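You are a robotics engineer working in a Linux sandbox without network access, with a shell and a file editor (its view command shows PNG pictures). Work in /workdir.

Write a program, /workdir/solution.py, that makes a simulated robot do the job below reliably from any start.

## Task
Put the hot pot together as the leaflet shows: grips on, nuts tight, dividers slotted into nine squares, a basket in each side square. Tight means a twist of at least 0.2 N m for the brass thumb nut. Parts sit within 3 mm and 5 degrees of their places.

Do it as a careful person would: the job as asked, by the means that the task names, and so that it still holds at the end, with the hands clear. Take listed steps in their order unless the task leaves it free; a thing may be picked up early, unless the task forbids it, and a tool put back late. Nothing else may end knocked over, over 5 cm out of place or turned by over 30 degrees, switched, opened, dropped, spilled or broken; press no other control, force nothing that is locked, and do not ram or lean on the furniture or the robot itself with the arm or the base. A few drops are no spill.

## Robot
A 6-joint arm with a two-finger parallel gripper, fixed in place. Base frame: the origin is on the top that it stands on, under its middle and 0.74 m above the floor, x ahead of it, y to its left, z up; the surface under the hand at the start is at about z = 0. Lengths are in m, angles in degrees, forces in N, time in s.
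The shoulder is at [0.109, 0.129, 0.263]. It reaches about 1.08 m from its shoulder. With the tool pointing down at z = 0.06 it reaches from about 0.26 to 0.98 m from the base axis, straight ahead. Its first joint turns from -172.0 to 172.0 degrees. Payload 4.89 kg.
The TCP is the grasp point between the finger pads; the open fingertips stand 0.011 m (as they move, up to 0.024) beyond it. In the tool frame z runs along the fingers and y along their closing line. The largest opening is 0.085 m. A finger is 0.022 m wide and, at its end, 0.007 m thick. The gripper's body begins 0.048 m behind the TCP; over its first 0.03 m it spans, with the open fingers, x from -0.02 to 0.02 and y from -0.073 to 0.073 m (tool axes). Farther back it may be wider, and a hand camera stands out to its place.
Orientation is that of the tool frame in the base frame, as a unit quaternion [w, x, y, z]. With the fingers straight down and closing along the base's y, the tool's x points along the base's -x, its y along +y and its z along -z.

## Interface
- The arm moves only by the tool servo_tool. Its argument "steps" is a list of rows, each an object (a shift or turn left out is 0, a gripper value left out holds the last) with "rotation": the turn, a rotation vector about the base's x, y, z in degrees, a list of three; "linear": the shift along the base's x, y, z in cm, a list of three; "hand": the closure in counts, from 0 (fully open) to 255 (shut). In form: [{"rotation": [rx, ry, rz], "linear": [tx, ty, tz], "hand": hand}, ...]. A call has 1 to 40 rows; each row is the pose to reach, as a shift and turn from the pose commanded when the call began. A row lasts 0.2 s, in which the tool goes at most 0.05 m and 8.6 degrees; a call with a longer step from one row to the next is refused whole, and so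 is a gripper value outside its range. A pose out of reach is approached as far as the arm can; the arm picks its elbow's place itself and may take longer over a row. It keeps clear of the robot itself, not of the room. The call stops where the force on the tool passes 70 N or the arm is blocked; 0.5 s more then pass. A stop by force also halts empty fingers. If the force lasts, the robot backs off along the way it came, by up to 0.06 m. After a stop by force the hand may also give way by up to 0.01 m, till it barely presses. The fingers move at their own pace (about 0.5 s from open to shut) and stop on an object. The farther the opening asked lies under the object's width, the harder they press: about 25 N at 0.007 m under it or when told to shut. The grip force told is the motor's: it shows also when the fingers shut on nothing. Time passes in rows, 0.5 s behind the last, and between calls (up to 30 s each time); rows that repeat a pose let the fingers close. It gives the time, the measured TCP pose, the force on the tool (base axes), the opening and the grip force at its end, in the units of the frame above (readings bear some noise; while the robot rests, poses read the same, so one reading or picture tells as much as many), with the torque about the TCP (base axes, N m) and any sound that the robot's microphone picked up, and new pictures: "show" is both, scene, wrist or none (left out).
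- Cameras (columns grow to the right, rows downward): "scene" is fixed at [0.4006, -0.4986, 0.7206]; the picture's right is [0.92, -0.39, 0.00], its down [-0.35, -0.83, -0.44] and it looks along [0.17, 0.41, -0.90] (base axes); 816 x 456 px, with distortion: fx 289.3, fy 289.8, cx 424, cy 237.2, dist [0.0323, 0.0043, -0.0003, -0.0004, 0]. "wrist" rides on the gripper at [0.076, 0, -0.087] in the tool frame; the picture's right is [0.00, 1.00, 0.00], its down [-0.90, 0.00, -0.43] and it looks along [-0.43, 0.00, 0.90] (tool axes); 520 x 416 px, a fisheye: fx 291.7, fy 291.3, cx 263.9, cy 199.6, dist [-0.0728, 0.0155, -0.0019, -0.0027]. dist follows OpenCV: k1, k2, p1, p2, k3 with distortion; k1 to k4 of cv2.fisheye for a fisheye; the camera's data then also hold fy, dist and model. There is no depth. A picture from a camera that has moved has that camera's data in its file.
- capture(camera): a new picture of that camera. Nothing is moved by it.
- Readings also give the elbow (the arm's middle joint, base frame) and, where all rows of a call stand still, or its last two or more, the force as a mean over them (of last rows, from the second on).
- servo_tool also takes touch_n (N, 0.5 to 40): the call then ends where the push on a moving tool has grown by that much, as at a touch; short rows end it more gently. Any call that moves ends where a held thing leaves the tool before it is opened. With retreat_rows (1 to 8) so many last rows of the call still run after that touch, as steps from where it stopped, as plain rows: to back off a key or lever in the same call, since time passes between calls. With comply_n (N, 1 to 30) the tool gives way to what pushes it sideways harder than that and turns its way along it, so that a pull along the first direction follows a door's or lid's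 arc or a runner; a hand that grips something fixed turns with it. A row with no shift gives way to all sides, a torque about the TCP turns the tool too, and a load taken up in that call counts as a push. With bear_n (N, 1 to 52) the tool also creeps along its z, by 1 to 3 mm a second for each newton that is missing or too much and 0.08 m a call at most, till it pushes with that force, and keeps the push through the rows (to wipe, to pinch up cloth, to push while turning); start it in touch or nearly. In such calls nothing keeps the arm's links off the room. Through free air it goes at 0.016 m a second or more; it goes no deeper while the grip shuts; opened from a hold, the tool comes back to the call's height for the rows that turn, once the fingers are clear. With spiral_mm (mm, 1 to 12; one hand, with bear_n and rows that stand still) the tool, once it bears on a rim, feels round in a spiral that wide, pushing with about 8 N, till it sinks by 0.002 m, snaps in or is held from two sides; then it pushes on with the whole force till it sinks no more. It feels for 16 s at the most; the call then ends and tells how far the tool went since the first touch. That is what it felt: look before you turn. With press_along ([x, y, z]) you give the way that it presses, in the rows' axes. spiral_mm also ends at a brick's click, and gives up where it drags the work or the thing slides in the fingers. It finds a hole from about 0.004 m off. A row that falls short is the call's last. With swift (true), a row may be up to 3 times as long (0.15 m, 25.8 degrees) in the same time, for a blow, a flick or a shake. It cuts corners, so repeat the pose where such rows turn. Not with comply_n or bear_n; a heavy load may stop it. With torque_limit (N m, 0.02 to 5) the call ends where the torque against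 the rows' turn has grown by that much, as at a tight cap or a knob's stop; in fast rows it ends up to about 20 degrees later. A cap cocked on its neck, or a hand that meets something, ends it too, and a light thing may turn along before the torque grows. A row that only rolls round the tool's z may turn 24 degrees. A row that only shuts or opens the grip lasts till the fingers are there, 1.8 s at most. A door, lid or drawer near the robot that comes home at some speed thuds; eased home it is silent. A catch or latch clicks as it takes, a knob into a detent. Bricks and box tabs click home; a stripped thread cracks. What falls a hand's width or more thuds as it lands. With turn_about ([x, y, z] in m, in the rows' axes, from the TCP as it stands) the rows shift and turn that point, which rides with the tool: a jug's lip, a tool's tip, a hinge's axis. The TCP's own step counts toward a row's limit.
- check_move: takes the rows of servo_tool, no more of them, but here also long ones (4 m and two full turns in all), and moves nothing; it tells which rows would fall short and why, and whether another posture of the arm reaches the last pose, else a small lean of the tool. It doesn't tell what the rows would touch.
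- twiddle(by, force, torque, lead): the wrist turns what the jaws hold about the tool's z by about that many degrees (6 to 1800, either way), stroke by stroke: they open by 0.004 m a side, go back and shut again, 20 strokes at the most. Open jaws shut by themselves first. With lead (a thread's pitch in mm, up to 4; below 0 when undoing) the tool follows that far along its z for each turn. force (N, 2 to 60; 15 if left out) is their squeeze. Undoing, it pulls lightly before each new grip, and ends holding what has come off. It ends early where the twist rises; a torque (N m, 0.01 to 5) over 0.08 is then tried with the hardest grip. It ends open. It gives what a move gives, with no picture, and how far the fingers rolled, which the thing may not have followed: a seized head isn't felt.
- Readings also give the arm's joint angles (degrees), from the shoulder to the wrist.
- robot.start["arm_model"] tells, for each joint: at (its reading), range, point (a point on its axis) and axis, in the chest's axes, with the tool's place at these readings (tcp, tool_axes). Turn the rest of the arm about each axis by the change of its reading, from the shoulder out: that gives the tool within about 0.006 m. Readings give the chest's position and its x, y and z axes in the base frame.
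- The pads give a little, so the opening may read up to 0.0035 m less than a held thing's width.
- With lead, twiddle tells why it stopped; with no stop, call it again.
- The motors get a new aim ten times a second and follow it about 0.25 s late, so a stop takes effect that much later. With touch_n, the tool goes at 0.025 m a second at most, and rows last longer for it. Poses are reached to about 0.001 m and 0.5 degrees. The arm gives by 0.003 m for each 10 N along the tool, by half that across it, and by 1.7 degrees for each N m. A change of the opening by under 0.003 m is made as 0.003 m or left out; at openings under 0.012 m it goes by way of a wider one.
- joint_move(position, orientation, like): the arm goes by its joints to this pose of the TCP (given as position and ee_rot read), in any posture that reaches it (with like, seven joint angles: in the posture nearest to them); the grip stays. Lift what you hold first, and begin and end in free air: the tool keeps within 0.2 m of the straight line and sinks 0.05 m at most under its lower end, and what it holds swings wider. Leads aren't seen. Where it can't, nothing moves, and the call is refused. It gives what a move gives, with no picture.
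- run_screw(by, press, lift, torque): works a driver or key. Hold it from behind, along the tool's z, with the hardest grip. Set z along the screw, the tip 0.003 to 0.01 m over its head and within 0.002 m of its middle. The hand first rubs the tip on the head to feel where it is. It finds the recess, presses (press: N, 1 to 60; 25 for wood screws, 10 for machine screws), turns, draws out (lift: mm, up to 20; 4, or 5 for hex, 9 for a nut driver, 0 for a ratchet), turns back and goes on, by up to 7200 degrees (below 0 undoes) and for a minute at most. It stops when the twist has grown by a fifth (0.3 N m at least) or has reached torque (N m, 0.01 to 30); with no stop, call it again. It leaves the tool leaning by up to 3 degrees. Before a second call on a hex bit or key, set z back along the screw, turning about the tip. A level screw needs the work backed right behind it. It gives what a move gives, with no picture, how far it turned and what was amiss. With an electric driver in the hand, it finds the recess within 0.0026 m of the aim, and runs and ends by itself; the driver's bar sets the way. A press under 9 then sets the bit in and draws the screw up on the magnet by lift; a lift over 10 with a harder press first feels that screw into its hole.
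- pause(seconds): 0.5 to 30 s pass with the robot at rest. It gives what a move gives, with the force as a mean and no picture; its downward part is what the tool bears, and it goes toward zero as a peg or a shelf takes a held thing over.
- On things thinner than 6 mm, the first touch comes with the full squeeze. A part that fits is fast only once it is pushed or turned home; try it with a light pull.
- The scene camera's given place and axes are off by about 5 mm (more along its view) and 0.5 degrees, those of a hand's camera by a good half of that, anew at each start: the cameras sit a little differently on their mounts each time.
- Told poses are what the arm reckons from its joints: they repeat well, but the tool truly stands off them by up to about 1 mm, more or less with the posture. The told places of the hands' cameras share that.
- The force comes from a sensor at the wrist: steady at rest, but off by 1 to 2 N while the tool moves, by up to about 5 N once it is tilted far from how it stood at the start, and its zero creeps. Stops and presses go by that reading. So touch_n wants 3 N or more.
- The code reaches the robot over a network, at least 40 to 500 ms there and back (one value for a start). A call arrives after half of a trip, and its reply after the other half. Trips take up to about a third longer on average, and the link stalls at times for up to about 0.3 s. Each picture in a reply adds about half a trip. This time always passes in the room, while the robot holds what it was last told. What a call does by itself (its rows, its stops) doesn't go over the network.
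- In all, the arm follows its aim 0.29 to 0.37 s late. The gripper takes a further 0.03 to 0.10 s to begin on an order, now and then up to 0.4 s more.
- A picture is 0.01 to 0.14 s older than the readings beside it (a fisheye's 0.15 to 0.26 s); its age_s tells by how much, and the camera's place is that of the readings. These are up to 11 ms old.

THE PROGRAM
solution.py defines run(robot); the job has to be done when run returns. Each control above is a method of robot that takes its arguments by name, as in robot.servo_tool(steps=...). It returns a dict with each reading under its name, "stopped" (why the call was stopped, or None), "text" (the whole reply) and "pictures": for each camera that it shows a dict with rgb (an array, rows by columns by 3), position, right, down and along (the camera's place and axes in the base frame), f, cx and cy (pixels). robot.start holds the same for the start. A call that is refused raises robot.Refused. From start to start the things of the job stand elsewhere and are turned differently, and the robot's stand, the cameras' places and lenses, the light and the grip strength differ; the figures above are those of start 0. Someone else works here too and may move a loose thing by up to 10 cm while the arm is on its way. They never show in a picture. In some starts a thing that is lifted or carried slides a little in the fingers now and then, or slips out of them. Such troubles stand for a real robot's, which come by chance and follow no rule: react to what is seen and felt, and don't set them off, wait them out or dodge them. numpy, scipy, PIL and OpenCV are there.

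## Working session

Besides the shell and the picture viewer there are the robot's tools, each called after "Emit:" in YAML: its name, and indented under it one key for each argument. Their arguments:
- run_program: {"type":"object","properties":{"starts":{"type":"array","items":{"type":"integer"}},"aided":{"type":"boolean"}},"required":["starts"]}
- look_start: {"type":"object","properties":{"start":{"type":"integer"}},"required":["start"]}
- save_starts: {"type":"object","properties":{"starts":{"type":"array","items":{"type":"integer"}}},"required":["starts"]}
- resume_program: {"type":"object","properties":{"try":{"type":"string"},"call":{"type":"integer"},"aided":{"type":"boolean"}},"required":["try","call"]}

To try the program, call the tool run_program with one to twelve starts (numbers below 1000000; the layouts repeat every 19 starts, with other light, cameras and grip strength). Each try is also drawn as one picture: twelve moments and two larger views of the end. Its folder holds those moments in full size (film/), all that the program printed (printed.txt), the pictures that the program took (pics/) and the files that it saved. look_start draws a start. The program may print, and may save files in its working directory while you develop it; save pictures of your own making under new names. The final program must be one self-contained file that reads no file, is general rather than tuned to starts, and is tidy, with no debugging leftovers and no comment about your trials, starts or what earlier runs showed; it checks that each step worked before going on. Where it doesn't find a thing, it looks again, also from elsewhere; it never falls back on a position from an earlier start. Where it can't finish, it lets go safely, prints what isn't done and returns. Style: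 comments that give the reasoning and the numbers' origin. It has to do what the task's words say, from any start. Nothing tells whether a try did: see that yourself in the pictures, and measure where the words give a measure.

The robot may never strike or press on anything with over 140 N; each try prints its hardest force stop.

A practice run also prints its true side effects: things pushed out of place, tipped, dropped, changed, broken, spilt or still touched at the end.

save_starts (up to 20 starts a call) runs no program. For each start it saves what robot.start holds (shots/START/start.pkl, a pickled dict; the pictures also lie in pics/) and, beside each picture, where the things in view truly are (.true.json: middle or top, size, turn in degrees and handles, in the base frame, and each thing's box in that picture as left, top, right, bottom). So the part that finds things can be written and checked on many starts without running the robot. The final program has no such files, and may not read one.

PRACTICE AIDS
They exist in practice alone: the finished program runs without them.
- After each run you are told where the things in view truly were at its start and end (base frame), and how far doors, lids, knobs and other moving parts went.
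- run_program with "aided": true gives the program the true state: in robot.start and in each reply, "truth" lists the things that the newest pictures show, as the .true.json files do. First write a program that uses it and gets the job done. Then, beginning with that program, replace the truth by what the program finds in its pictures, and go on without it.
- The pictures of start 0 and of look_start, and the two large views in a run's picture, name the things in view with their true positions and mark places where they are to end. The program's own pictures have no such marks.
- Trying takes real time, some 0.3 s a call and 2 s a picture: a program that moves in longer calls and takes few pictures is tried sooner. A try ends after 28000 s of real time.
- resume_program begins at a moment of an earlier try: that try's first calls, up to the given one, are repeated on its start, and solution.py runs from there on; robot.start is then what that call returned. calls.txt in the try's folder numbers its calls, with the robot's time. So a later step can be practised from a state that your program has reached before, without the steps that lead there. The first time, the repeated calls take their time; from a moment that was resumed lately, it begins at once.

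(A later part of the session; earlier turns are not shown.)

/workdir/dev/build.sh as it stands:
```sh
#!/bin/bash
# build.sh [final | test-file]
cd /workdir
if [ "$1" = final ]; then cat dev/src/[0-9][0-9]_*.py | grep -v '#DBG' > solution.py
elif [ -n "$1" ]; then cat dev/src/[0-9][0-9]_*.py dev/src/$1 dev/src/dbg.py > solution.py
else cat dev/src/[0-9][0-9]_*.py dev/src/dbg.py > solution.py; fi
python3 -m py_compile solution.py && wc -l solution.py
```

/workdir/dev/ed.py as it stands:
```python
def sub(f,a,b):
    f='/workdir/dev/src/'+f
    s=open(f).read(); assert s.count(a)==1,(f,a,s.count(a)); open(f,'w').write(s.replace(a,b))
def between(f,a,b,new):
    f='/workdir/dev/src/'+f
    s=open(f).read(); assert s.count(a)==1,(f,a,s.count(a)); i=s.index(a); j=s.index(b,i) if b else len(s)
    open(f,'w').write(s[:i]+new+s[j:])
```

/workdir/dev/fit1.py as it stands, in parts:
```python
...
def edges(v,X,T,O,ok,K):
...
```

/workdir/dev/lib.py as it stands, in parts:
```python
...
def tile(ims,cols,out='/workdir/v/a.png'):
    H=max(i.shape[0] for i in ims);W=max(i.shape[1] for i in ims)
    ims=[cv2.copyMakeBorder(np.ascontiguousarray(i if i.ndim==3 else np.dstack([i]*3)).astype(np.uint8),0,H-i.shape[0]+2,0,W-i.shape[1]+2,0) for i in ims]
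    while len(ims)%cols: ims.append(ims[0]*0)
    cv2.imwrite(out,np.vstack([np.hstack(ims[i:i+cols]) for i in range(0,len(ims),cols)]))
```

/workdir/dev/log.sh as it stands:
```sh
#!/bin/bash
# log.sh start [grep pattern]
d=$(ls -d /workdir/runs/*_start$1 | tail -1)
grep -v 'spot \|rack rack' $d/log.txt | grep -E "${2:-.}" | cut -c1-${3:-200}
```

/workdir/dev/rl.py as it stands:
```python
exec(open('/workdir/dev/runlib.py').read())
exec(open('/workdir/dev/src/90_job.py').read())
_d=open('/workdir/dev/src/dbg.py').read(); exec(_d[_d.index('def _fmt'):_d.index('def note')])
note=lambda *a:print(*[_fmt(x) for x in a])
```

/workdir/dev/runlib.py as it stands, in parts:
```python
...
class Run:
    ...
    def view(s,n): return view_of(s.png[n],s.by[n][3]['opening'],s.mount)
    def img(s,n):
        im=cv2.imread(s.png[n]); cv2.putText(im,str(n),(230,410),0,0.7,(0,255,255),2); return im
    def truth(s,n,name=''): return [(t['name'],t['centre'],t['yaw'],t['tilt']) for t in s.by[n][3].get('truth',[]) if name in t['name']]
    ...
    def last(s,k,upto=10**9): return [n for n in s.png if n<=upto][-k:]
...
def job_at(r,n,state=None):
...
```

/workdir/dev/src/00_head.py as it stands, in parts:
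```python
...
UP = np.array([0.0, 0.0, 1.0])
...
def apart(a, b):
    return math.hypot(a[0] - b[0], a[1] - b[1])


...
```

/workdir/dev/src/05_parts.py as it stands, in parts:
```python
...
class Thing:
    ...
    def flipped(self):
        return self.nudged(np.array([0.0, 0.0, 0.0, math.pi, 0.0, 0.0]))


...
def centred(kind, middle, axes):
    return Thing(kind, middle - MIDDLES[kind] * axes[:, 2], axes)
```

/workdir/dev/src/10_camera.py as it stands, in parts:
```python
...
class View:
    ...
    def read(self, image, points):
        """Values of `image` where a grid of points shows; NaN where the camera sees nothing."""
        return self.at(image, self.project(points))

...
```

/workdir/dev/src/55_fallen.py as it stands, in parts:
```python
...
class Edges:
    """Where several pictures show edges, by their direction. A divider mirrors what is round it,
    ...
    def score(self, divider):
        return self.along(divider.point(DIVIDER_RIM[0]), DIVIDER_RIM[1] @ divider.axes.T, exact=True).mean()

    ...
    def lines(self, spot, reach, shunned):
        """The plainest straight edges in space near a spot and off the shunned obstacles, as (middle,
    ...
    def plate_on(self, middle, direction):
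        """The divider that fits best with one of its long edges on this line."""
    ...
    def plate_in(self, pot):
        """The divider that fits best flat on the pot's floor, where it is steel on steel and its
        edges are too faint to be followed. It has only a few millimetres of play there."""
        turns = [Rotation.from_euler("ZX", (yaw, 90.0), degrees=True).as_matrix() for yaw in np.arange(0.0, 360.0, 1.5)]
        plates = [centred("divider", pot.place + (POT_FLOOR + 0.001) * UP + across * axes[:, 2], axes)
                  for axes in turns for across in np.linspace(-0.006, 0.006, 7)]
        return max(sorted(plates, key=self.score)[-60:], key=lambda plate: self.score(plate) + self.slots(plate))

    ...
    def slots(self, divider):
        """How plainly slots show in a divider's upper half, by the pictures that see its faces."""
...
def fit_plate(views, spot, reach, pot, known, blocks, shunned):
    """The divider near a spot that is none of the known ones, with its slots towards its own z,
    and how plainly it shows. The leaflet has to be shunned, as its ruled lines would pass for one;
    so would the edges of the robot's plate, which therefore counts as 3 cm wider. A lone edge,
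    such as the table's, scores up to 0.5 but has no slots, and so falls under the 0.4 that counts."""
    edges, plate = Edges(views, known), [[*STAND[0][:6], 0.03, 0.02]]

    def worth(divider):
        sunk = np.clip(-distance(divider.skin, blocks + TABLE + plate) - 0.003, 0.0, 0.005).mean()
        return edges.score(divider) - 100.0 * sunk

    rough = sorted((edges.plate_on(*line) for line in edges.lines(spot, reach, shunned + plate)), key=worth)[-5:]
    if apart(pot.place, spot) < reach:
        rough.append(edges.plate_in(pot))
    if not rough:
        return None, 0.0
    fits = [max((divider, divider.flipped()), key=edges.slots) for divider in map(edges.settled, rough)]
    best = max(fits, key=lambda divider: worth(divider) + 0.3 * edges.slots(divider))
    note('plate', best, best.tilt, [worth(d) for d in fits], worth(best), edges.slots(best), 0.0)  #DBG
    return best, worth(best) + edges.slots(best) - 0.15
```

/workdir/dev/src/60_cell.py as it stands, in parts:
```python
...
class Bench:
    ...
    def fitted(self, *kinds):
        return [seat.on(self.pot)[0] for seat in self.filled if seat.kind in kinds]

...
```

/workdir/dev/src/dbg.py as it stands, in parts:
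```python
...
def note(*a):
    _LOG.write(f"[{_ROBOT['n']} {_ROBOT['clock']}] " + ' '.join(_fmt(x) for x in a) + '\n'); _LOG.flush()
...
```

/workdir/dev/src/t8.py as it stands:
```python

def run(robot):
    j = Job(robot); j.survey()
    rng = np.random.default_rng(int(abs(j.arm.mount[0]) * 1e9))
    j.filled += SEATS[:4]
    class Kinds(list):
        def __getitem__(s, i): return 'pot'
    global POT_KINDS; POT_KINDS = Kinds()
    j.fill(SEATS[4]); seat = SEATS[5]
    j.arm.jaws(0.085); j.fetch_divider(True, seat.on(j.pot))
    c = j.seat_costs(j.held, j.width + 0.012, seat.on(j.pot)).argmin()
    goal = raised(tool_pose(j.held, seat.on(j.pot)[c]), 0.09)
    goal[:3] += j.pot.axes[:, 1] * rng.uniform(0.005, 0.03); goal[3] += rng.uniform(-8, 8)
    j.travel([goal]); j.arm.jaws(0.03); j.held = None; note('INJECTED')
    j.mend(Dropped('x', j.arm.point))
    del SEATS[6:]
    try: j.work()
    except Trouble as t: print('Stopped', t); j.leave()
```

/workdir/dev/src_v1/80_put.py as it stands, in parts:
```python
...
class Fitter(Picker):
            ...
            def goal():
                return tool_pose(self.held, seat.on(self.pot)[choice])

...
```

```bash
cd /workdir/dev; cat > t_in2.py <<'E'
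exec(open('/workdir/dev/rl.py').read())
r=Run('052_start11'); j,_=job_at(r,136)
print(j.pot.place,j.pot.yaw,r.truth(89,'divider'),r.truth(89,'pot'))
views=[r.view(k) for k in r.last(4,89)]
e=Edges(views,j.racked+j.fitted('divider'))
d=e.plate_in(j.pot); print(d.middle,d.yaw,d.axes[:,2],e.score(d),e.slots(d))
for yaw in (58.7,60,238.7,240):
  axes=Rotation.from_euler("ZX",(yaw,90.0),degrees=True).as_matrix()
  for ac in (-0.006,-0.004,-0.002,0,0.002,0.004,0.006):
    print(yaw,ac,[ '%.2f/%.2f'%(e.score(p),e.slots(p)) for p in [centred('divider',j.pot.place+0.005*UP+ac*axes[:,2]+al*axes[:,0],axes) for al in (-0.003,-0.0015,0,0.0015,0.003)]])
E
python3 t_in2.py
```

```text
[ 0.5596 -0.1701  0.    ] 58.67501009847527 [('divider', [0.53, -0.151, 0.033], 59.0, 0), ('divider', [0.561, -0.169, 0.005], 60.0, 90), ('divider', [0.392, 0.002, 0.039], 53.0, 180), ('divider', [0.424, -0.022, 0.039], 53.0, 180), ('divider rack', [0.376, 0.014, 0.014], -37.0, 0)] [('hot pot', [0.561, -0.169, 0.042], 59.0, 0)]
[ 0.5596 -0.1701  0.005 ] -120.25643716352926 [-0.8526  0.5225  0.    ] 0.3193201 0.23844062630843574
58.7 -0.006 ['0.15/0.01', '0.13/0.02', '0.12/0.03', '0.12/0.02', '0.13/0.02']
58.7 -0.004 ['0.17/0.00', '0.15/0.01', '0.14/0.01', '0.14/0.01', '0.15/0.01']
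58.7 -0.002 ['0.25/0.00', '0.23/0.00', '0.22/0.00', '0.22/0.00', '0.23/0.00']
58.7 0 ['0.35/-0.00', '0.33/0.00', '0.32/0.00', '0.33/0.00', '0.34/-0.00']
58.7 0.002 ['0.32/-0.00', '0.31/0.00', '0.30/0.00', '0.30/-0.00', '0.31/-0.00']
58.7 0.004 ['0.25/-0.00', '0.23/0.00', '0.23/0.00', '0.23/-0.00', '0.24/-0.00']
58.7 0.006 ['0.21/-0.00', '0.20/0.00', '0.19/0.00', '0.20/-0.00', '0.20/-0.00']
60 -0.006 ['0.15/0.01', '0.14/0.02', '0.13/0.02', '0.13/0.02', '0.13/0.02']
60 -0.004 ['0.18/0.00', '0.16/0.01', '0.15/0.01', '0.15/0.01', '0.16/0.01']
60 -0.002 ['0.26/0.00', '0.24/0.01', '0.23/0.01', '0.23/0.00', '0.24/0.00']
60 0 ['0.33/0.00', '0.31/0.00', '0.30/0.00', '0.30/0.00', '0.31/-0.00']
60 0.002 ['0.30/0.00', '0.28/0.00', '0.28/0.00', '0.28/-0.00', '0.29/-0.00']
60 0.004 ['0.25/0.00', '0.23/0.00', '0.23/0.00', '0.23/-0.00', '0.24/-0.00']
60 0.006 ['0.22/0.00', '0.20/0.00', '0.20/0.00', '0.20/-0.00', '0.21/-0.00']
238.7 -0.006 ['0.20/0.16', '0.20/0.21', '0.19/0.23', '0.20/0.20', '0.21/0.13']
238.7 -0.004 ['0.24/0.17', '0.23/0.23', '0.23/0.24', '0.23/0.20', '0.25/0.13']
238.7 -0.002 ['0.31/0.17', '0.30/0.23', '0.30/0.25', '0.31/0.21', '0.32/0.13']
238.7 0 ['0.34/0.17', '0.33/0.22', '0.32/0.24', '0.33/0.20', '0.35/0.13']
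238.7 0.002 ['0.23/0.15', '0.22/0.21', '0.22/0.22', '0.23/0.19', '0.25/0.12']
238.7 0.004 ['0.15/0.14', '0.14/0.20', '0.14/0.21', '0.15/0.17', '0.17/0.11']
238.7 0.006 ['0.13/0.13', '0.12/0.18', '0.12/0.19', '0.13/0.16', '0.15/0.10']
240 -0.006 ['0.21/0.17', '0.20/0.22', '0.20/0.23', '0.20/0.19', '0.22/0.11']
240 -0.004 ['0.24/0.18', '0.23/0.23', '0.23/0.24', '0.23/0.19', '0.25/0.12']
240 -0.002 ['0.29/0.18', '0.28/0.23', '0.28/0.24', '0.28/0.19', '0.30/0.12']
240 0 ['0.31/0.18', '0.30/0.22', '0.30/0.23', '0.31/0.19', '0.33/0.11']
240 0.002 ['0.24/0.17', '0.23/0.21', '0.23/0.22', '0.24/0.17', '0.26/0.10']
240 0.004 ['0.16/0.16', '0.15/0.20', '0.15/0.21', '0.16/0.16', '0.18/0.10']
240 0.006 ['0.13/0.14', '0.13/0.18', '0.13/0.19', '0.14/0.14', '0.15/0.09']
```

```bash
cd /workdir/dev; cat > e7.py <<'E'
from ed import *
f='55_fallen.py'
between(f,'''    rough = sorted((edges.plate_on''',None,'''    rough = sorted((edges.plate_on(*line) for line in edges.lines(spot, reach, shunned + plate)), key=worth)[-5:]
    fits = [max((divider, divider.flipped()), key=edges.slots) for divider in map(edges.settled, rough)]
    if apart(pot.place, spot) < reach:
        fits.append(edges.plate_in(pot))
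    if not fits:
        return None, 0.0
    best = max(fits, key=lambda divider: worth(divider) + 0.4 * edges.slots(divider))
    note('plate', best, best.tilt, [worth(d) for d in fits], worth(best), edges.slots(best), 0.0)  #DBG
    return best, worth(best) + 1.5 * edges.slots(best) - 0.17


''')
sub(f,"""A lone edge,
    such as the table's, scores up to 0.5 but has no slots, and so falls under the 0.4 that counts.""","""A lone edge,
    such as the table's, scores up to 0.5 by the rim but lacks slots, and so falls under 0.4.""")
f='t8.py'
sub(f,"goal[3] += rng.uniform(-8, 8)","goal[3] += rng.uniform(-3, 3); goal[5] += rng.uniform(-25, 25); goal[2] -= 0.01")
sub(f,"rng.uniform(0.005, 0.03)","rng.uniform(0.02, 0.04)")
E
python3 e7.py; ./build.sh t8.py
```

```text
2638 solution.py
```

Emit:
run_program:
  starts: [11,2,7,16,17,5]
  aided: true

```text
start 11: the program ran to its end; ended at 716 s after 287 calls; force stops 0; side effects: none; picture: runs/053_start11/film.png
truly, at the start (base frame, m): hot pot middle [0.561, -0.169, 0.042], turned 59.0 degrees; divider middle [0.328, 0.05, 0.039], turned 53.0 degrees; divider middle [0.36, 0.026, 0.039], turned 53.0 degrees; divider middle [0.392, 0.002, 0.039], turned 53.0 degrees; divider middle [0.424, -0.022, 0.039], turned 53.0 degrees; dipping basket middle [0.718, -0.611, 0.055], turned -124.0 degrees; dipping basket middle [0.793, -0.442, 0.055], turned 141.0 degrees; dipping basket middle [0.81, -0.301, 0.055], turned -34.0 degrees; dipping basket middle [0.588, -0.446, 0.055], turned -49.0 degrees; wooden grip middle [0.981, -0.302, 0.007], turned -32.0 degrees; wooden grip middle [0.871, -0.363, 0.007], turned 175.0 degrees; brass thumb nut middle [0.866, -0.465, 0.007], turned 89.0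 degrees; brass thumb nut middle [0.648, -0.347, 0.007], turned 48.0 degrees
truly, at the end (base frame, m): hot pot middle [0.558, -0.164, 0.042], turned 60.0 degrees; divider middle [0.589, -0.183, 0.033], turned 60.0 degrees; divider middle [0.526, -0.146, 0.033], turned -120.0 degrees; divider middle [0.396, -0.001, 0.039], turned 53.0 degrees; divider middle [0.428, -0.025, 0.039], turned 53.0 degrees; dipping basket middle [0.718, -0.611, 0.055], turned -124.0 degrees; dipping basket middle [0.793, -0.442, 0.055], turned 141.0 degrees; dipping basket middle [0.81, -0.301, 0.055], turned -34.0 degrees; dipping basket middle [0.588, -0.446, 0.055], turned -49.0 degrees; wooden grip middle [0.981, -0.302, 0.007], turned -32.0 degrees; wooden grip middle [0.871, -0.363, 0.007], turned 175.0 degrees; brass thumb nut middle [0.866, -0.465, 0.007], turned 89.0 degrees; brass thumb nut middle [0.648, -0.347, 0.007], turned 48.0 degrees; divider rack middle [0.38, 0.011, 0.014], turned -37.0 degrees; leaflet middle [0.82, -0.005, 0.133], turned -46.0 degrees
Setback: the divider does not go into its place

start 2: the program ran to its end; ended at 815 s after 322 calls; force stops 0; side effects: none; picture: runs/053_start2/film.png
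truly, at the start (base frame, m): hot pot middle [0.506, -0.242, 0.042], turned 139.0 degrees; divider middle [0.414, 0.172, 0.039], turned 9.0 degrees; divider middle [0.42, 0.133, 0.039], turned 9.0 degrees; divider middle [0.426, 0.093, 0.039], turned 9.0 degrees; divider middle [0.433, 0.054, 0.039], turned 9.0 degrees; dipping basket middle [0.929, -0.562, 0.055], turned 63.0 degrees; dipping basket middle [0.742, -0.217, 0.055], turned 68.0 degrees; dipping basket middle [1.034, -0.293, 0.055], turned 139.0 degrees; dipping basket middle [0.709, -0.469, 0.055], turned -64.0 degrees; wooden grip middle [0.924, -0.305, 0.007], turned -98.0 degrees; wooden grip middle [0.71, -0.337, 0.007], turned 121.0 degrees; brass thumb nut middle [0.799, -0.408, 0.007], turned -180.0 degrees; brass thumb nut middle [0.819, -0.478, 0.007], turned 134.0 degrees; divider rack middle [0.423, 0.113, 0.014], turned -81.0 degrees
truly, at the end (base frame, m): hot pot middle [0.506, -0.242, 0.042], turned 139.0 degrees; divider middle [0.529, -0.215, 0.033], turned -41.0 degrees; divider middle [0.484, -0.27, 0.033], turned -41.0 degrees; divider middle [0.426, 0.093, 0.039], turned 9.0 degrees; divider middle [0.433, 0.054, 0.039], turned 9.0 degrees; dipping basket middle [0.929, -0.562, 0.055], turned 63.0 degrees; dipping basket middle [0.742, -0.217, 0.055], turned 68.0 degrees; dipping basket middle [1.034, -0.293, 0.055], turned 139.0 degrees; dipping basket middle [0.709, -0.469, 0.055], turned -64.0 degrees; wooden grip middle [0.924, -0.305, 0.007], turned -98.0 degrees; wooden grip middle [0.71, -0.337, 0.007], turned 121.0 degrees; brass thumb nut middle [0.799, -0.408, 0.007], turned -180.0 degrees; brass thumb nut middle [0.819, -0.478, 0.007], turned 134.0 degrees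; divider rack middle [0.423, 0.113, 0.014], turned -81.0 degrees; leaflet middle [0.871, -0.036, 0.133], turned -45.0 degrees
Setback: the jaws shut to 0.0 mm, which is no divider
Setback: the divider does not go into its place

start 7: the program ran to its end; ended at 929 s after 336 calls; force stops 0; side effects: none; picture: runs/053_start7/film.png
truly, at the start (base frame, m): hot pot middle [0.269, 0.568, 0.042], turned 19.0 degrees; divider middle [0.337, 0.202, 0.039], turned -156.0 degrees; divider middle [0.321, 0.239, 0.039], turned -156.0 degrees; divider middle [0.304, 0.276, 0.039], turned -156.0 degrees; divider middle [0.288, 0.312, 0.039], turned -156.0 degrees; dipping basket middle [0.195, 0.868, 0.055], turned -129.0 degrees; dipping basket middle [0.314, 0.803, 0.055], turned 118.0 degrees; dipping basket middle [0.214, 0.774, 0.055], turned 93.0 degrees; dipping basket middle [0.297, 0.95, 0.055], turned 38.0 degrees; wooden grip middle [0.032, 0.87, 0.007], turned -113.0 degrees; wooden grip middle [0.056, 0.982, 0.007], turned 168.0 degrees; brass thumb nut middle [-0.057, 0.833, 0.007], turned 29.0 degrees; brass thumb nut middle [0.114, 0.803, 0.007], turned -71.0 degrees; leaflet middle [-0.063, 0.545, 0.133], turned 96.0 degrees
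truly, at the end (base frame, m): hot pot middle [0.269, 0.568, 0.042], turned 19.0 degrees; divider middle [0.257, 0.602, 0.033], turned -161.0 degrees; divider middle [0.281, 0.534, 0.033], turned -161.0 degrees; divider middle [0.303, 0.278, 0.039], turned -156.0 degrees; divider middle [0.287, 0.315, 0.039], turned -156.0 degrees; dipping basket middle [0.195, 0.868, 0.055], turned -129.0 degrees; dipping basket middle [0.314, 0.803, 0.055], turned 118.0 degrees; dipping basket middle [0.214, 0.774, 0.055], turned 93.0 degrees; dipping basket middle [0.297, 0.95, 0.055], turned 38.0 degrees; wooden grip middle [0.032, 0.87, 0.007], turned -113.0 degrees; wooden grip middle [0.056, 0.982, 0.007], turned 168.0 degrees; brass thumb nut middle [-0.057, 0.833, 0.007], turned 29.0 degrees; brass thumb nut middle [0.114, 0.803, 0.007], turned -71.0 degrees; leaflet middle [-0.063, 0.545, 0.133], turned 96.0 degrees; divider rack middle [0.312, 0.259, 0.014], turned 114.0 degrees
Setback: it slipped out of the fingers
Setback: it slipped out of the fingers

start 16: the program ran to its end; ended at 427 s after 173 calls; force stops 0; side effects: none; picture: runs/053_start16/film.png
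truly, at the start (base frame, m): hot pot middle [0.204, 0.557, 0.042], turned -170.0 degrees; divider middle [0.295, 0.946, 0.039], turned -3.0 degrees; divider middle [0.293, 0.906, 0.039], turned -3.0 degrees; divider middle [0.291, 0.866, 0.039], turned -3.0 degrees; divider middle [0.29, 0.826, 0.039], turned -3.0 degrees; dipping basket middle [0.308, 0.072, 0.055], turned -171.0 degrees; dipping basket middle [0.126, 0.346, 0.055], turned 104.0 degrees; dipping basket middle [0.442, 0.437, 0.055], turned -107.0 degrees; dipping basket middle [0.233, 0.259, 0.055], turned -6.0 degrees; wooden grip middle [0.468, 0.115, 0.007], turned -124.0 degrees; wooden grip middle [0.326, 0.322, 0.007], turned 41.0 degrees; brass thumb nut middle [0.398, 0.345, 0.007], turned -118.0 degrees; brass thumb nut middle [0.291, 0.18, 0.007], turned -177.0 degrees
truly, at the end (base frame, m): hot pot middle [0.204, 0.557, 0.042], turned -170.0 degrees; divider middle [0.211, 0.521, 0.033], turned -170.0 degrees; divider middle [0.198, 0.592, 0.033], turned 10.0 degrees; divider middle [0.287, 0.79, 0.039], turned -3.0 degrees; divider middle [0.285, 0.751, 0.039], turned -3.0 degrees; dipping basket middle [0.308, 0.072, 0.055], turned -171.0 degrees; dipping basket middle [0.126, 0.346, 0.055], turned 104.0 degrees; dipping basket middle [0.442, 0.437, 0.055], turned -107.0 degrees; dipping basket middle [0.233, 0.259, 0.055], turned -6.0 degrees; wooden grip middle [0.468, 0.115, 0.007], turned -124.0 degrees; wooden grip middle [0.326, 0.322, 0.007], turned 41.0 degrees; brass thumb nut middle [0.398, 0.345, 0.007], turned -118.0 degrees; brass thumb nut middle [0.291, 0.18, 0.007], turned -177.0 degrees; divider rack middle [0.288, 0.809, 0.014], turned -93.0 degrees; leaflet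 middle [0.614, 0.539, 0.133], turned -91.0 degrees

start 17: the program ran to its end; ended at 1275 s after 378 calls; force stops 0; side effects: none; picture: runs/053_start17/film.png
truly, at the start (base frame, m): hot pot middle [0.305, -0.45, 0.042], turned -90.0 degrees; divider middle [0.41, -0.084, 0.039], turned -13.0 degrees; divider middle [0.401, -0.124, 0.039], turned -13.0 degrees; divider middle [0.393, -0.163, 0.039], turned -13.0 degrees; divider middle [0.384, -0.202, 0.039], turned -13.0 degrees; dipping basket middle [0.46, -0.578, 0.055], turned 1.0 degrees; dipping basket middle [0.459, -0.842, 0.055], turned -35.0 degrees; dipping basket middle [0.135, -0.514, 0.055], turned -48.0 degrees; dipping basket middle [0.211, -0.785, 0.055], turned -65.0 degrees; wooden grip middle [0.324, -0.758, 0.007], turned 76.0 degrees; wooden grip middle [0.366, -0.949, 0.007], turned -68.0 degrees; brass thumb nut middle [0.305, -0.849, 0.007], turned 55.0 degrees; brass thumb nut middle [0.106, -0.799, 0.007], turned 121.0 degrees
truly, at the end (base frame, m): hot pot middle [0.305, -0.45, 0.042], turned -90.0 degrees; divider middle [0.305, -0.449, 0.005], turned -89.0 degrees; divider middle [0.269, -0.451, 0.033], turned -90.0 degrees; divider middle [0.393, -0.162, 0.039], turned -13.0 degrees; divider middle [0.384, -0.201, 0.039], turned -13.0 degrees; dipping basket middle [0.46, -0.578, 0.055], turned 1.0 degrees; dipping basket middle [0.459, -0.842, 0.055], turned -35.0 degrees; dipping basket middle [0.135, -0.514, 0.055], turned -48.0 degrees; dipping basket middle [0.211, -0.785, 0.055], turned -65.0 degrees; wooden grip middle [0.324, -0.758, 0.007], turned 76.0 degrees; wooden grip middle [0.366, -0.949, 0.007], turned -68.0 degrees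; brass thumb nut middle [0.305, -0.849, 0.007], turned 55.0 degrees; brass thumb nut middle [0.106, -0.799, 0.007], turned 121.0 degrees; divider rack middle [0.397, -0.143, 0.014], turned -103.0 degrees; leaflet middle [0.612, -0.466, 0.133], turned -92.0 degrees
Setback: the hand cannot get at the divider where it lies
Setback: the hand cannot get at the divider where it lies
Setback: the jaws shut to 0.0 mm, which is no divider
Setback: the jaws shut to 0.0 mm, which is no divider
Setback: the hand cannot get at the divider where it lies
Setback: the hand cannot get at the divider where it lies
Setback: the hand cannot get at the divider where it lies
Setback: the hand cannot get at the divider where it lies
Setback: the hand cannot get at the divider where it lies
Stopped too many setbacks

start 5: the program ran to its end; ended at 1666 s after 512 calls; force stops 0; side effects: none; picture: runs/053_start5/film.png
truly, at the start (base frame, m): hot pot middle [0.541, -0.202, 0.042], turned 27.0 degrees; divider middle [0.344, 0.094, 0.039], turned 50.0 degrees; divider middle [0.374, 0.068, 0.039], turned 50.0 degrees; divider middle [0.404, 0.042, 0.039], turned 50.0 degrees; divider middle [0.435, 0.016, 0.039], turned 50.0 degrees; dipping basket middle [0.643, -0.389, 0.055], turned 133.0 degrees; dipping basket middle [0.871, -0.219, 0.055], turned -169.0 degrees; dipping basket middle [0.549, -0.556, 0.055], turned 23.0 degrees; dipping basket middle [0.671, -0.493, 0.055], turned -6.0 degrees; wooden grip middle [0.893, -0.333, 0.007], turned -90.0 degrees; wooden grip middle [0.773, -0.312, 0.007], turned 123.0 degrees; brass thumb nut middle [0.791, -0.522, 0.007], turned -145.0 degrees; brass thumb nut middle [0.692, -0.338, 0.007], turned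 13.0 degrees
truly, at the end (base frame, m): hot pot middle [0.541, -0.203, 0.042], turned 27.0 degrees; divider middle [0.54, -0.202, 0.005], turned 28.0 degrees; divider middle [0.525, -0.17, 0.033], turned 27.0 degrees; divider middle [0.404, 0.042, 0.039], turned 49.0 degrees; divider middle [0.435, 0.016, 0.039], turned 49.0 degrees; dipping basket middle [0.643, -0.389, 0.055], turned 133.0 degrees; dipping basket middle [0.871, -0.219, 0.055], turned -169.0 degrees; dipping basket middle [0.549, -0.556, 0.055], turned 23.0 degrees; dipping basket middle [0.671, -0.493, 0.055], turned -6.0 degrees; wooden grip middle [0.893, -0.333, 0.007], turned -90.0 degrees; wooden grip middle [0.773, -0.312, 0.007], turned 123.0 degrees; brass thumb nut middle [0.791, -0.522, 0.007], turned -145.0 degrees; brass thumb nut middle [0.692, -0.338, 0.007], turned 13.0 degrees; leaflet middle [0.741, 0.037, 0.133], turned -46.0 degrees
Setback: the hand cannot get at the divider where it lies
Setback: the hand cannot get at the divider where it lies
Setback: the jaws shut to 0.0 mm, which is no divider
Setback: the hand cannot get at the divider where it lies
Setback: the jaws shut to 0.0 mm, which is no divider
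Setback: the jaws shut to 0.0 mm, which is no divider
Setback: the hand cannot get at the divider where it lies
Setback: the hand cannot get at the divider where it lies
Setback: the divider is nowhere to be seen
Stopped too many setbacks
```

```bash
cd /workdir/dev; for s in 11 17 5; do echo == $s; ./log.sh $s "INJECTED|plate|located|TROUBLE|stage|dragged|STOP|pinch|set down" 190 | sed -n '/INJECTED/,$p' | head -42; done
```

```text
== 11
[74 171.9] INJECTED
[87 202.3] plate divider[535.3,-154.4,5.0 yaw 56.31 tilt 0.0,57.3] 90 (0.3084 0.3107 0.3192 0.3167 0.355 0.2671) 0.2671 0.2556 0
[96 228.7] plate divider[533.2,-154.0,5.0 yaw 71.57 tilt 0.0,57.3] 90 (0.3194 0.2995 0.3144 0.3175 0.4304 0.4094) 0.4094 0.4333 0
[96 228.7] located divider[533.2,-154.0,5.0 yaw 71.57 tilt 0.0,57.3] 90
[111 290.2]   STOP servo_tool stopped in row 13: touch (0.3617 0.0291 0.0677) (2.7 1 1.1) 0.002
[111 290.2] set down [  0.36   0.03   0.07  53.35 -19.94  -0.09] 0.4079
[128 328.5] plate divider[533.2,-154.4,6.2 yaw -209.47 tilt 0.3,-57.3] 89.99 (0.335 0.3437 0.3678 0.5072 0.5063 0.4646) 0.5072 0.6162 0
[128 328.5] located divider[533.2,-154.4,6.2 yaw -209.47 tilt 0.3,-57.3] 89.99
[128 328.5] stage 1 14 6
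[137 365.5]   STOP servo_tool stopped in row 7: touch (0.5551 -0.1749 0.0232) (1.1 0.7 0.6) 0.0663
[138 366.8] pinch [  0.55  -0.18   0.03  58.39 -12.     0.  ] 0.058 [-10.79  29.    17.84]
[148 392.9]   STOP servo_tool stopped in row 13: touch (0.4565 -0.1597 0.0914) (0 -0.5 0.8) 0.0581
[148 392.9] set down [  0.46  -0.16   0.09 -90.89 -11.69  -0.07] -0.9958
[165 431.5] plate divider[484.7,-165.9,72.0 yaw -61.83 tilt 0.2,-57.3] 90.44 (0.4453 0.4836 0.3652 0.7271 0.7272) 0.7271 0.7888 0
[165 431.5] located divider[484.7,-165.9,72.0 yaw -61.83 tilt 0.2,-57.3] 90.44
[165 431.5] stage 0 213 2
[174 456.3] pinch [  0.42  -0.22   0.08 -77.52  -7.57 -61.34] 0.002 [34.84  0.   79.19]
[183 478.9]   STOP servo_tool stopped in row 12: touch (0.4239 0.2728 0.0693) (-0.5 0.2 2) 0.002
[183 478.9] set down [   0.42    0.27    0.07 -119.68  -15.14   -0.02] 1.829
[203 514.3]   STOP servo_tool stopped in row 12: touch (0.5273 -0.1563 0.1249) (-1.7 -1.4 0.4) 0.002
[204 517.2]   STOP servo_tool stopped in row 12: touch (0.5272 -0.1568 0.1079) (-1.5 -2.8 0.3) 0.002
[205 518.5]   STOP servo_tool stopped in row 3: touch (0.5271 -0.1566 0.1077) (-1.8 -2.5 0.1) 0.002
[215 539.3]   STOP servo_tool stopped in row 22: touch (0.5279 -0.1544 0.0992) (-1.4 -0.4 1.8) 0.002
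[216 540.5]   STOP servo_tool stopped in row 3: touch (0.5283 -0.1542 0.0993) (-1.2 -0.6 1.3) 0.002
[219 563.4]   STOP servo_tool stopped in row 17: touch (0.5296 -0.1564 0.0629) (-1.4 0.1 1.9) 0.002
[220 565.2] TROUBLE the divider does not go into its place
[226 578.7]   STOP servo_tool stopped in row 12: touch (0.4727 0.2967 0.0589) (-1.5 -0.8 1.3) 0.002
[226 578.7] set down [  0.47   0.3    0.06 -80.29 -25.02   0.09] 1.675
[243 614.5]   STOP servo_tool stopped in row 38: touch (0.5233 -0.1525 0.0614) (-1.3 -0.2 2) 0.002
[248 626.9]   STOP servo_tool stopped in row 22: touch (0.5247 -0.1455 0.0856) (-0.2 -0.1 2.8) 0
[275 688.6]   STOP servo_tool stopped in row 39: touch (0.5902 -0.1797 0.0607) (2.2 0.4 1.5) 0.002
[280 700.7]   STOP servo_tool stopped in row 22: touch (0.5915 -0.1851 0.0857) (0.8 -0.5 2.7) 0
== 17
[73 191.2] INJECTED
[86 224.7] plate divider[515.2,-464.8,5.4 yaw -91.29 tilt 0.1,33.9] 36.29 (0.2676 0.3089 0.3079 0.3185 0.5101 0.2815) 0.5101 9.515e-05 0
[94 248.8] plate divider[374.4,-347.5,49.9 yaw -174.38 tilt 0.6,57.0] 84.06 (0.3488 0.3681 0.4205 0.454 0.4893 0.2849) 0.3681 0.3187 0
[103 278.8] plate divider[436.7,-432.2,67.0 yaw -47.26 tilt 18.9,-37.5] 132.9 (0.3324 0.2865 0.3046 0.3152 0.33) 0.3324 0.008782 0
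[113 310.7] plate divider[397.9,-370.2,98.7 yaw 69.24 tilt 34.4,-45.8] 90.94 (0.3297 0.3308 0.3423 0.4366 0.4447 0.1691) 0.4447 -1.496e-06 0
[122 347.2] plate divider[-110.3,-666.2,3.5 yaw -269.56 tilt 4.4,42.7] 48.49 (0.4784 0.3465 0.3856 0.4714 0.4929 0.211) 0.4929 -0.001321 0
[130 371.7] plate divider[373.3,-554.1,47.4 yaw -0.43 tilt -0.0,56.2] 78.97 (0.2956 0.3166 0.3404 0.3453 0.4717 0.2265) 0.3404 0.3544 0
[139 402.2] plate divider[385.5,-542.3,20.4 yaw 21.62 tilt 18.9,-1.8] 19.39 (0.2721 0.2934 0.2874 0.2844 0.3172) 0.2844 0.06379 0
[148 432.7] plate divider[460.0,115.6,63.1 yaw 1.11 tilt -34.5,45.6] 93.25 (0.3269 0.3228 0.3439 0.4429 0.5043 0.2635) 0.5043 -0.0006796 0
[157 465.3] plate divider[66.8,-1099.4,-2.0 yaw -180.39 tilt -2.1,33.9] 36.35 (0.4381 0.4462 0.4464 0.4604 0.4284) 0.4604 -0.0008671 0
[165 488.9] plate divider[722.8,-806.4,10.2 yaw 89.95 tilt -2.6,-37.4] 40.93 (0.3305 0.3632 0.3718 0.4446 0.5942) 0.5942 0.02145 0
[169 500.4] plate divider[726.9,-804.1,5.9 yaw -90.06 tilt -3.4,35.4] 38.37 (0.6843 0.6979 0.6942 0.6981 0.6969) 0.6942 0.06504 0
[169 500.4] located divider[726.9,-804.1,5.9 yaw -90.06 tilt -3.4,35.4] 38.37
[169 500.4] TROUBLE the hand cannot get at the divider where it lies
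[185 558.5] plate divider[544.4,-540.1,92.7 yaw -91.52 tilt -41.8,-19.6] 126.4 (0.6149 0.3629 0.6555 0.5691 0.6308) 0.6149 0.1028 0
[193 580.8] plate divider[512.0,-569.0,5.1 yaw 88.38 tilt -0.1,7.6] 7.651 (0.3306 0.3245 0.341 0.3863 0.4909) 0.4909 0.0225 0
[202 612.0] plate divider[373.8,-349.0,51.7 yaw -165.75 tilt 0.9,57.2] 86.6 (0.312 0.346 0.3628 0.3427 0.3599 0.27) 0.3599 0.3081 0
[211 641.6] plate divider[420.2,-375.5,81.2 yaw 88.70 tilt -31.3,-45.1] 73.41 (0.303 0.3114 0.3377 0.3366 0.3327) 0.3377 0.01477 0
[221 675.2] plate divider[396.6,-432.5,83.9 yaw -111.06 tilt 34.7,45.6] 87.7 (0.337 0.3358 0.3565 0.3559 0.471 0.1731) 0.471 1.28e-05 0
[230 706.3] plate divider[330.0,-420.7,71.6 yaw -263.63 tilt 37.7,-43.0] 86.54 (0.3537 0.3375 0.368 0.3474 0.4426 0.2245) 0.4426 0.0003817 0
[238 729.9] plate divider[111.8,-941.3,119.6 yaw -0.30 tilt -35.0,-45.4] 88.86 (0.4049 0.42 0.421 0.4258 0.5198 0.2211) 0.5198 -0.001104 0
[247 759.1] plate divider[373.2,-552.7,48.5 yaw 6.13 tilt 1.1,56.1] 78.37 (0.4087 0.38 0.4186 0.4168 0.4479 0.19) 0.38 0.3264 0
[256 787.6] plate divider[364.0,-561.6,75.6 yaw 3.63 tilt -11.1,5.5] 167.5 (0.2663 0.308 0.2893 0.3418 0.3176) 0.3418 0.1211 0
[264 812.1] plate divider[444.9,27.4,131.8 yaw -0.03 tilt 0.8,45.3] 127.7 (0.3295 0.3244 0.3874 0.4413 0.4533 0.2477) 0.4533 -0.001902 0
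[274 847.4] plate divider[68.2,-1099.0,-2.0 yaw -180.26 tilt -4.3,33.7] 36.37 (0.42 0.4364 0.4471 0.4488 0.4439) 0.4488 -0.001117 0
[283 876.9] plate divider[736.7,-818.4,-4.8 yaw -90.11 tilt -2.9,38.2] 41.91 (0.3289 0.3066 0.3567 0.3612 0.5304) 0.5304 0.01308 0
[292 910.5] plate divider[734.1,46.1,-2.0 yaw 89.97 tilt -1.2,-32.7] 34.82 (0.4814 0.4867 0.4946 0.5024 0.592) 0.592 0.008849 0
[299 931.9] plate divider[722.0,40.3,17.1 yaw -90.11 tilt 21.2,29.7] 39.62 (0.7097 0.7236 0.7219 0.7541 0.7631) 0.7541 0.04315 0
[299 931.9] located divider[722.0,40.3,17.1 yaw -90.11 tilt 21.2,29.7] 39.62
[299 931.9] TROUBLE the hand cannot get at the divider where it lies
[310 989.4] plate divider[722.5,20.8,12.5 yaw 89.52 tilt -5.5,-31.2] 33.54 (0.6227 0.6952 0.6466 0.663 0.7362) 0.7362 0.01173 0
[310 989.4] located divider[722.5,20.8,12.5 yaw 89.52 tilt -5.5,-31.2] 33.54
[310 989.4] stage 0 513 8
[314 1013.7] pinch [  0.69   0.02   0.07 -85.88  -7.06 -33.25] 0.002 [-13.46   0.    66.24]
[315 1015.4] TROUBLE the jaws shut to 0.0 mm, which is no divider
[327 1046.7] plate divider[707.1,-3.4,41.0 yaw -90.24 tilt 0.0,30.2] 148.2 (0.5266 0.7357 0.7066 0.7517) 0.7517 0.02683 0
[327 1046.7] located divider[707.1,-3.4,41.0 yaw -90.24 tilt 0.0,30.2] 148.2
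[327 1046.7] stage 2 207 1
[333 1080.4] pinch [ 0.7  -0.    0.05 89.78  0.02 46.84] 0.002 [ 0.    0.   10.02]
[334 1082.2] TROUBLE the jaws shut to 0.0 mm, which is no divider
[346 1112.6] plate divider[749.6,-167.7,-22.7 yaw -90.06 tilt 1.8,35.0] 37.68 (0.777 0.6907 0.7564 0.7429 0.6892) 0.7564 0.002115 0
[346 1112.6] located divider[749.6,-167.7,-22.7 yaw -90.06 tilt 1.8,35.0] 37.68
== 5
[76 189.3] INJECTED
[89 223.3] plate divider[702.5,-58.1,1.8 yaw -45.84 tilt 1.5,33.5] 35.86 (0.2532 0.255 0.3251 0.3939 0.4285 0.2994) 0.4285 -0.001269 0
[98 253.8] plate divider[587.3,-189.0,116.6 yaw -113.75 tilt -29.7,48.6] 83.34 (0.3874 0.3231 0.3841 0.4015 0.4284 0.212) 0.4284 0.001427 0
[107 282.7] plate divider[102.7,-334.7,-2.0 yaw -224.82 tilt 0.8,34.6] 37.15 (0.3059 0.3437 0.2764 0.3356 0.3443 0.1526) 0.3443 0.0005645 0
[115 305.9] plate divider[479.7,-173.8,125.3 yaw 5.81 tilt -34.2,44.9] 80.21 (0.4068 0.4244 0.4061 0.4579 0.4761 0.255) 0.4761 0.003345 0
[124 335.3] plate divider[710.0,-710.1,105.6 yaw -135.18 tilt 33.6,46.4] 89.43 (0.3583 0.3278 0.3543 0.3755 0.4223 0.2493) 0.4223 -4.368e-06 0
[133 363.3] plate divider[922.9,-593.9,96.1 yaw -133.95 tilt 27.4,49.6] 98.45 (0.3418 0.3606 0.3724 0.388 0.4146 0.2342) 0.4146 -2.869e-05 0
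[141 386.6] plate divider[1013.1,-449.0,92.6 yaw -134.98 tilt -0.2,45.0] 51.68 (0.3434 0.3323 0.494 0.497 0.5031 0.1579) 0.5031 0.0006591 0
[150 419.3] plate divider[610.3,360.4,-5.3 yaw -224.99 tilt -11.9,-19.4] 23.4 (0.5193 0.4753 0.6485 0.6461 0.6523) 0.6523 0.02493 0
[154 428.5] plate divider[553.8,369.0,42.2 yaw -44.84 tilt -0.7,33.6] 144 (0.5896 0.4496 0.5816 0.5908 0.5931) 0.5931 0.001371 0
[154 428.5] located divider[553.8,369.0,42.2 yaw -44.84 tilt -0.7,33.6] 144
[154 428.5] TROUBLE the hand cannot get at the divider where it lies
[163 471.7] plate divider[529.4,441.4,-3.7 yaw -45.32 tilt 11.3,30.1] 34.14 (0.6482 0.5959) 0.6482 0.01908 0
[163 471.7] located divider[529.4,441.4,-3.7 yaw -45.32 tilt 11.3,30.1] 34.14
[163 471.7] TROUBLE the hand cannot get at the divider where it lies
[172 522.7] plate divider[590.4,366.8,9.6 yaw -224.79 tilt 0.3,-32.2] 34.16 (0.8385) 0.8385 0.03917 0
[172 522.7] located divider[590.4,366.8,9.6 yaw -224.79 tilt 0.3,-32.2] 34.16
[172 522.7] stage 0 295 8
[180 552.2] pinch [  0.56   0.34   0.07 -53.13  12.08 -35.05] 0.002 [13.46  0.   66.24]
[181 553.9] TROUBLE the jaws shut to 0.0 mm, which is no divider
[193 584.2] plate divider[652.1,257.7,52.3 yaw -225.19 tilt -25.4,-35.1] 130.9 (0.4308 0.4193 0.5023 0.4722 0.6221) 0.6221 -0.002548 0
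[193 584.2] located divider[652.1,257.7,52.3 yaw -225.19 tilt -25.4,-35.1] 130.9
[193 584.2] TROUBLE the hand cannot get at the divider where it lies
[200 616.9] plate divider[582.0,149.2,-24.0 yaw 44.22 tilt -19.9,-31.7] 40.76 (0.3316 0.3747) 0.3747 0.005602 0
[209 645.6] plate divider[312.9,324.3,92.8 yaw -134.86 tilt -29.5,-47.7] 101.8 (0.3204 0.421 0.4875 0.4379 0.4625 0.1555) 0.4875 0.0003441 0
[218 675.3] plate divider[645.7,-260.6,76.7 yaw -267.47 tilt -30.3,-46.1] 105.6 (0.2883 0.2909 0.3484 0.3511 0.4487 0.2574) 0.4487 0.001333 0
[226 698.6] plate divider[117.1,-302.7,43.7 yaw -44.93 tilt 0.9,-33.0] 144.8 (0.2843 0.3283 0.3948 0.3745 0.3986 0.2117) 0.3948 0.01134 0
[235 728.1] plate divider[555.8,-167.1,125.2 yaw -164.81 tilt -33.4,-46.2] 84.24 (0.4299 0.427 0.4157 0.4389 0.4319 0.2302) 0.4389 0.0002586 0
[244 757.8] plate divider[740.5,-100.0,4.6 yaw -225.50 tilt -0.5,-40.4] 44.81 (0.4022 0.4301 0.4368 0.4456 0.4759 0.2162) 0.4759 0.005626 0
[253 787.6] plate divider[1053.9,-290.3,130.8 yaw -224.59 tilt -26.6,-42.5] 118.9 (0.3216 0.3359 0.3659 0.3848 0.5476 0.2625) 0.5476 0.0009196 0
[264 827.6] plate divider[606.3,362.4,-1.4 yaw -224.99 tilt 1.3,-29.9] 31.49 (0.3319 0.4987 0.5794 0.6168 0.6541) 0.6541 -0.006779 0
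[268 838.2] plate divider[593.2,332.7,46.8 yaw -44.86 tilt 1.8,30.4] 147.9 (0.5308 0.5144 0.5664 0.5685 0.6832) 0.6832 0.03386 0
[268 838.2] located divider[593.2,332.7,46.8 yaw -44.86 tilt 1.8,30.4] 147.9
[268 838.2] stage 2 181 2
[276 874.9] pinch [  0.55   0.36   0.05 -32.55 -11.95 -48.39] 0.002 [-46.74   0.    -2.72]
[277 876.7] TROUBLE the jaws shut to 0.0 mm, which is no divider
[287 902.8] plate divider[546.5,258.1,137.0 yaw -224.82 tilt -16.6,-36.7] 135.4 (0.2883 0.5004) 0.5004 0.001764 0
[296 931.5] plate divider[285.1,259.7,109.6 yaw 45.52 tilt -31.6,47.7] 87.32 (0.2928 0.455 0.4501 0.4636 0.4866 0.1478) 0.4866 0.0008009 0
[305 961.3] plate divider[564.7,-97.3,88.0 yaw -53.39 tilt -22.6,46.0] 63.51 (0.3094 0.3869 0.352 0.3833 0.4292 0.2578) 0.4292 0.008131 0
[313 984.9] plate divider[233.3,-418.5,44.6 yaw -45.00 tilt 0.0,-33.4] 144.3 (0.342 0.342 0.3752 0.3923 0.4008 0.2023) 0.4008 0.001628 0
[322 1014.5] plate divider[634.7,-126.0,60.9 yaw -54.19 tilt 30.5,46.2] 75.18 (0.3069 0.3268 0.3748 0.3955 0.4917 0.2469) 0.4917 0.006355 0
[331 1044.1] plate divider[706.3,-136.2,55.1 yaw -225.72 tilt -0.7,-40.3] 135.3 (0.3151 0.4372 0.4351 0.4521 0.4574 0.2137) 0.4574 0.01409 0
```

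```bash
cd /workdir/dev; cat > t_in2.py <<'E'
exec(open('/workdir/dev/rl.py').read())
ims=[]
for run,s,n in (('053_start17',169,86),('053_start5',154,89)):
    r=Run(run); j,_=job_at(r,s)
    ns=r.last(5,n); ims+=[r.img(k)[0:300,110:450] for k in ns]
    print(j.pot.place,j.pot.yaw,r.truth(n,'divider')[:2])
    for ks in (ns[1:],ns,ns[:1]):
        e=Edges([r.view(k) for k in ks],j.racked+j.fitted('divider'))
        d=e.plate_in(j.pot); print(ks,d.middle,d.yaw,d.axes[:,2],e.score(d),e.slots(d))
    for k in ns:
        e=Edges([r.view(k)],j.racked+j.fitted('divider'))
        yaw=r.truth(n,'divider')[0][2] if r.truth(n,'divider')[0][3]==90 else r.truth(n,'divider')[1][2]
        print(k,[ '%.2f/%.2f'%(e.score(p),e.slots(p)) for p in [centred('divider',j.pot.place+0.005*UP,Rotation.from_euler("ZX",(y,90.0),degrees=True).as_matrix()) for y in (yaw,yaw+180)]])
tile(ims,5)
E
python3 t_in2.py
```

```text
[ 0.3042 -0.4505 -0.    ] 89.90950719051887 [('divider', [0.305, -0.449, 0.005], -89.0, 90), ('divider', [0.269, -0.451, 0.033], -90.0, 0)]
[79, 81, 83, 86] [ 0.3042 -0.4505  0.005 ] -90.0 [-1.  0.  0.] 0.28155008 0.15195302469347693
[77, 79, 81, 83, 86] [ 0.3042 -0.4505  0.005 ] -90.0 [-1.  0.  0.] 0.2768598 0.187118343000384
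[77] [ 0.3042 -0.4505  0.005 ] -71.56505117707799 [-0.9997 -0.0262  0.    ] 0.27345785 0.310977781951212
77 ['0.28/0.31', '0.28/0.00']
79 ['0.28/0.20', '0.28/-0.00']
81 ['0.16/0.03', '0.16/0.00']
83 ['0.24/0.30', '0.24/0.00']
86 ['0.40/0.04', '0.40/0.00']
[ 0.5415 -0.2024 -0.    ] 27.26944633522632 [('divider', [0.54, -0.202, 0.005], 28.0, 90), ('divider', [0.525, -0.17, 0.033], 27.0, 0)]
[82, 84, 87, 89] [ 0.5415 -0.2024  0.005 ] 18.43494882292201 [ 0.454 -0.891  0.   ] 0.2998732 0.13782669032019174
[80, 82, 84, 87, 89] [ 0.5415 -0.2024  0.005 ] 18.43494882292201 [ 0.454 -0.891  0.   ] 0.28069928 0.1509931142231025
[80] [ 0.5406 -0.2007  0.005 ] 18.43494882292201 [ 0.454 -0.891  0.   ] 0.21374193 0.21440002246541862
80 ['0.21/0.19', '0.21/-0.00']
82 ['0.27/0.07', '0.27/-0.00']
84 ['0.35/0.11', '0.35/-0.00']
87 ['0.31/0.32', '0.31/-0.01']
89 ['0.29/0.03', '0.29/0.01']
```

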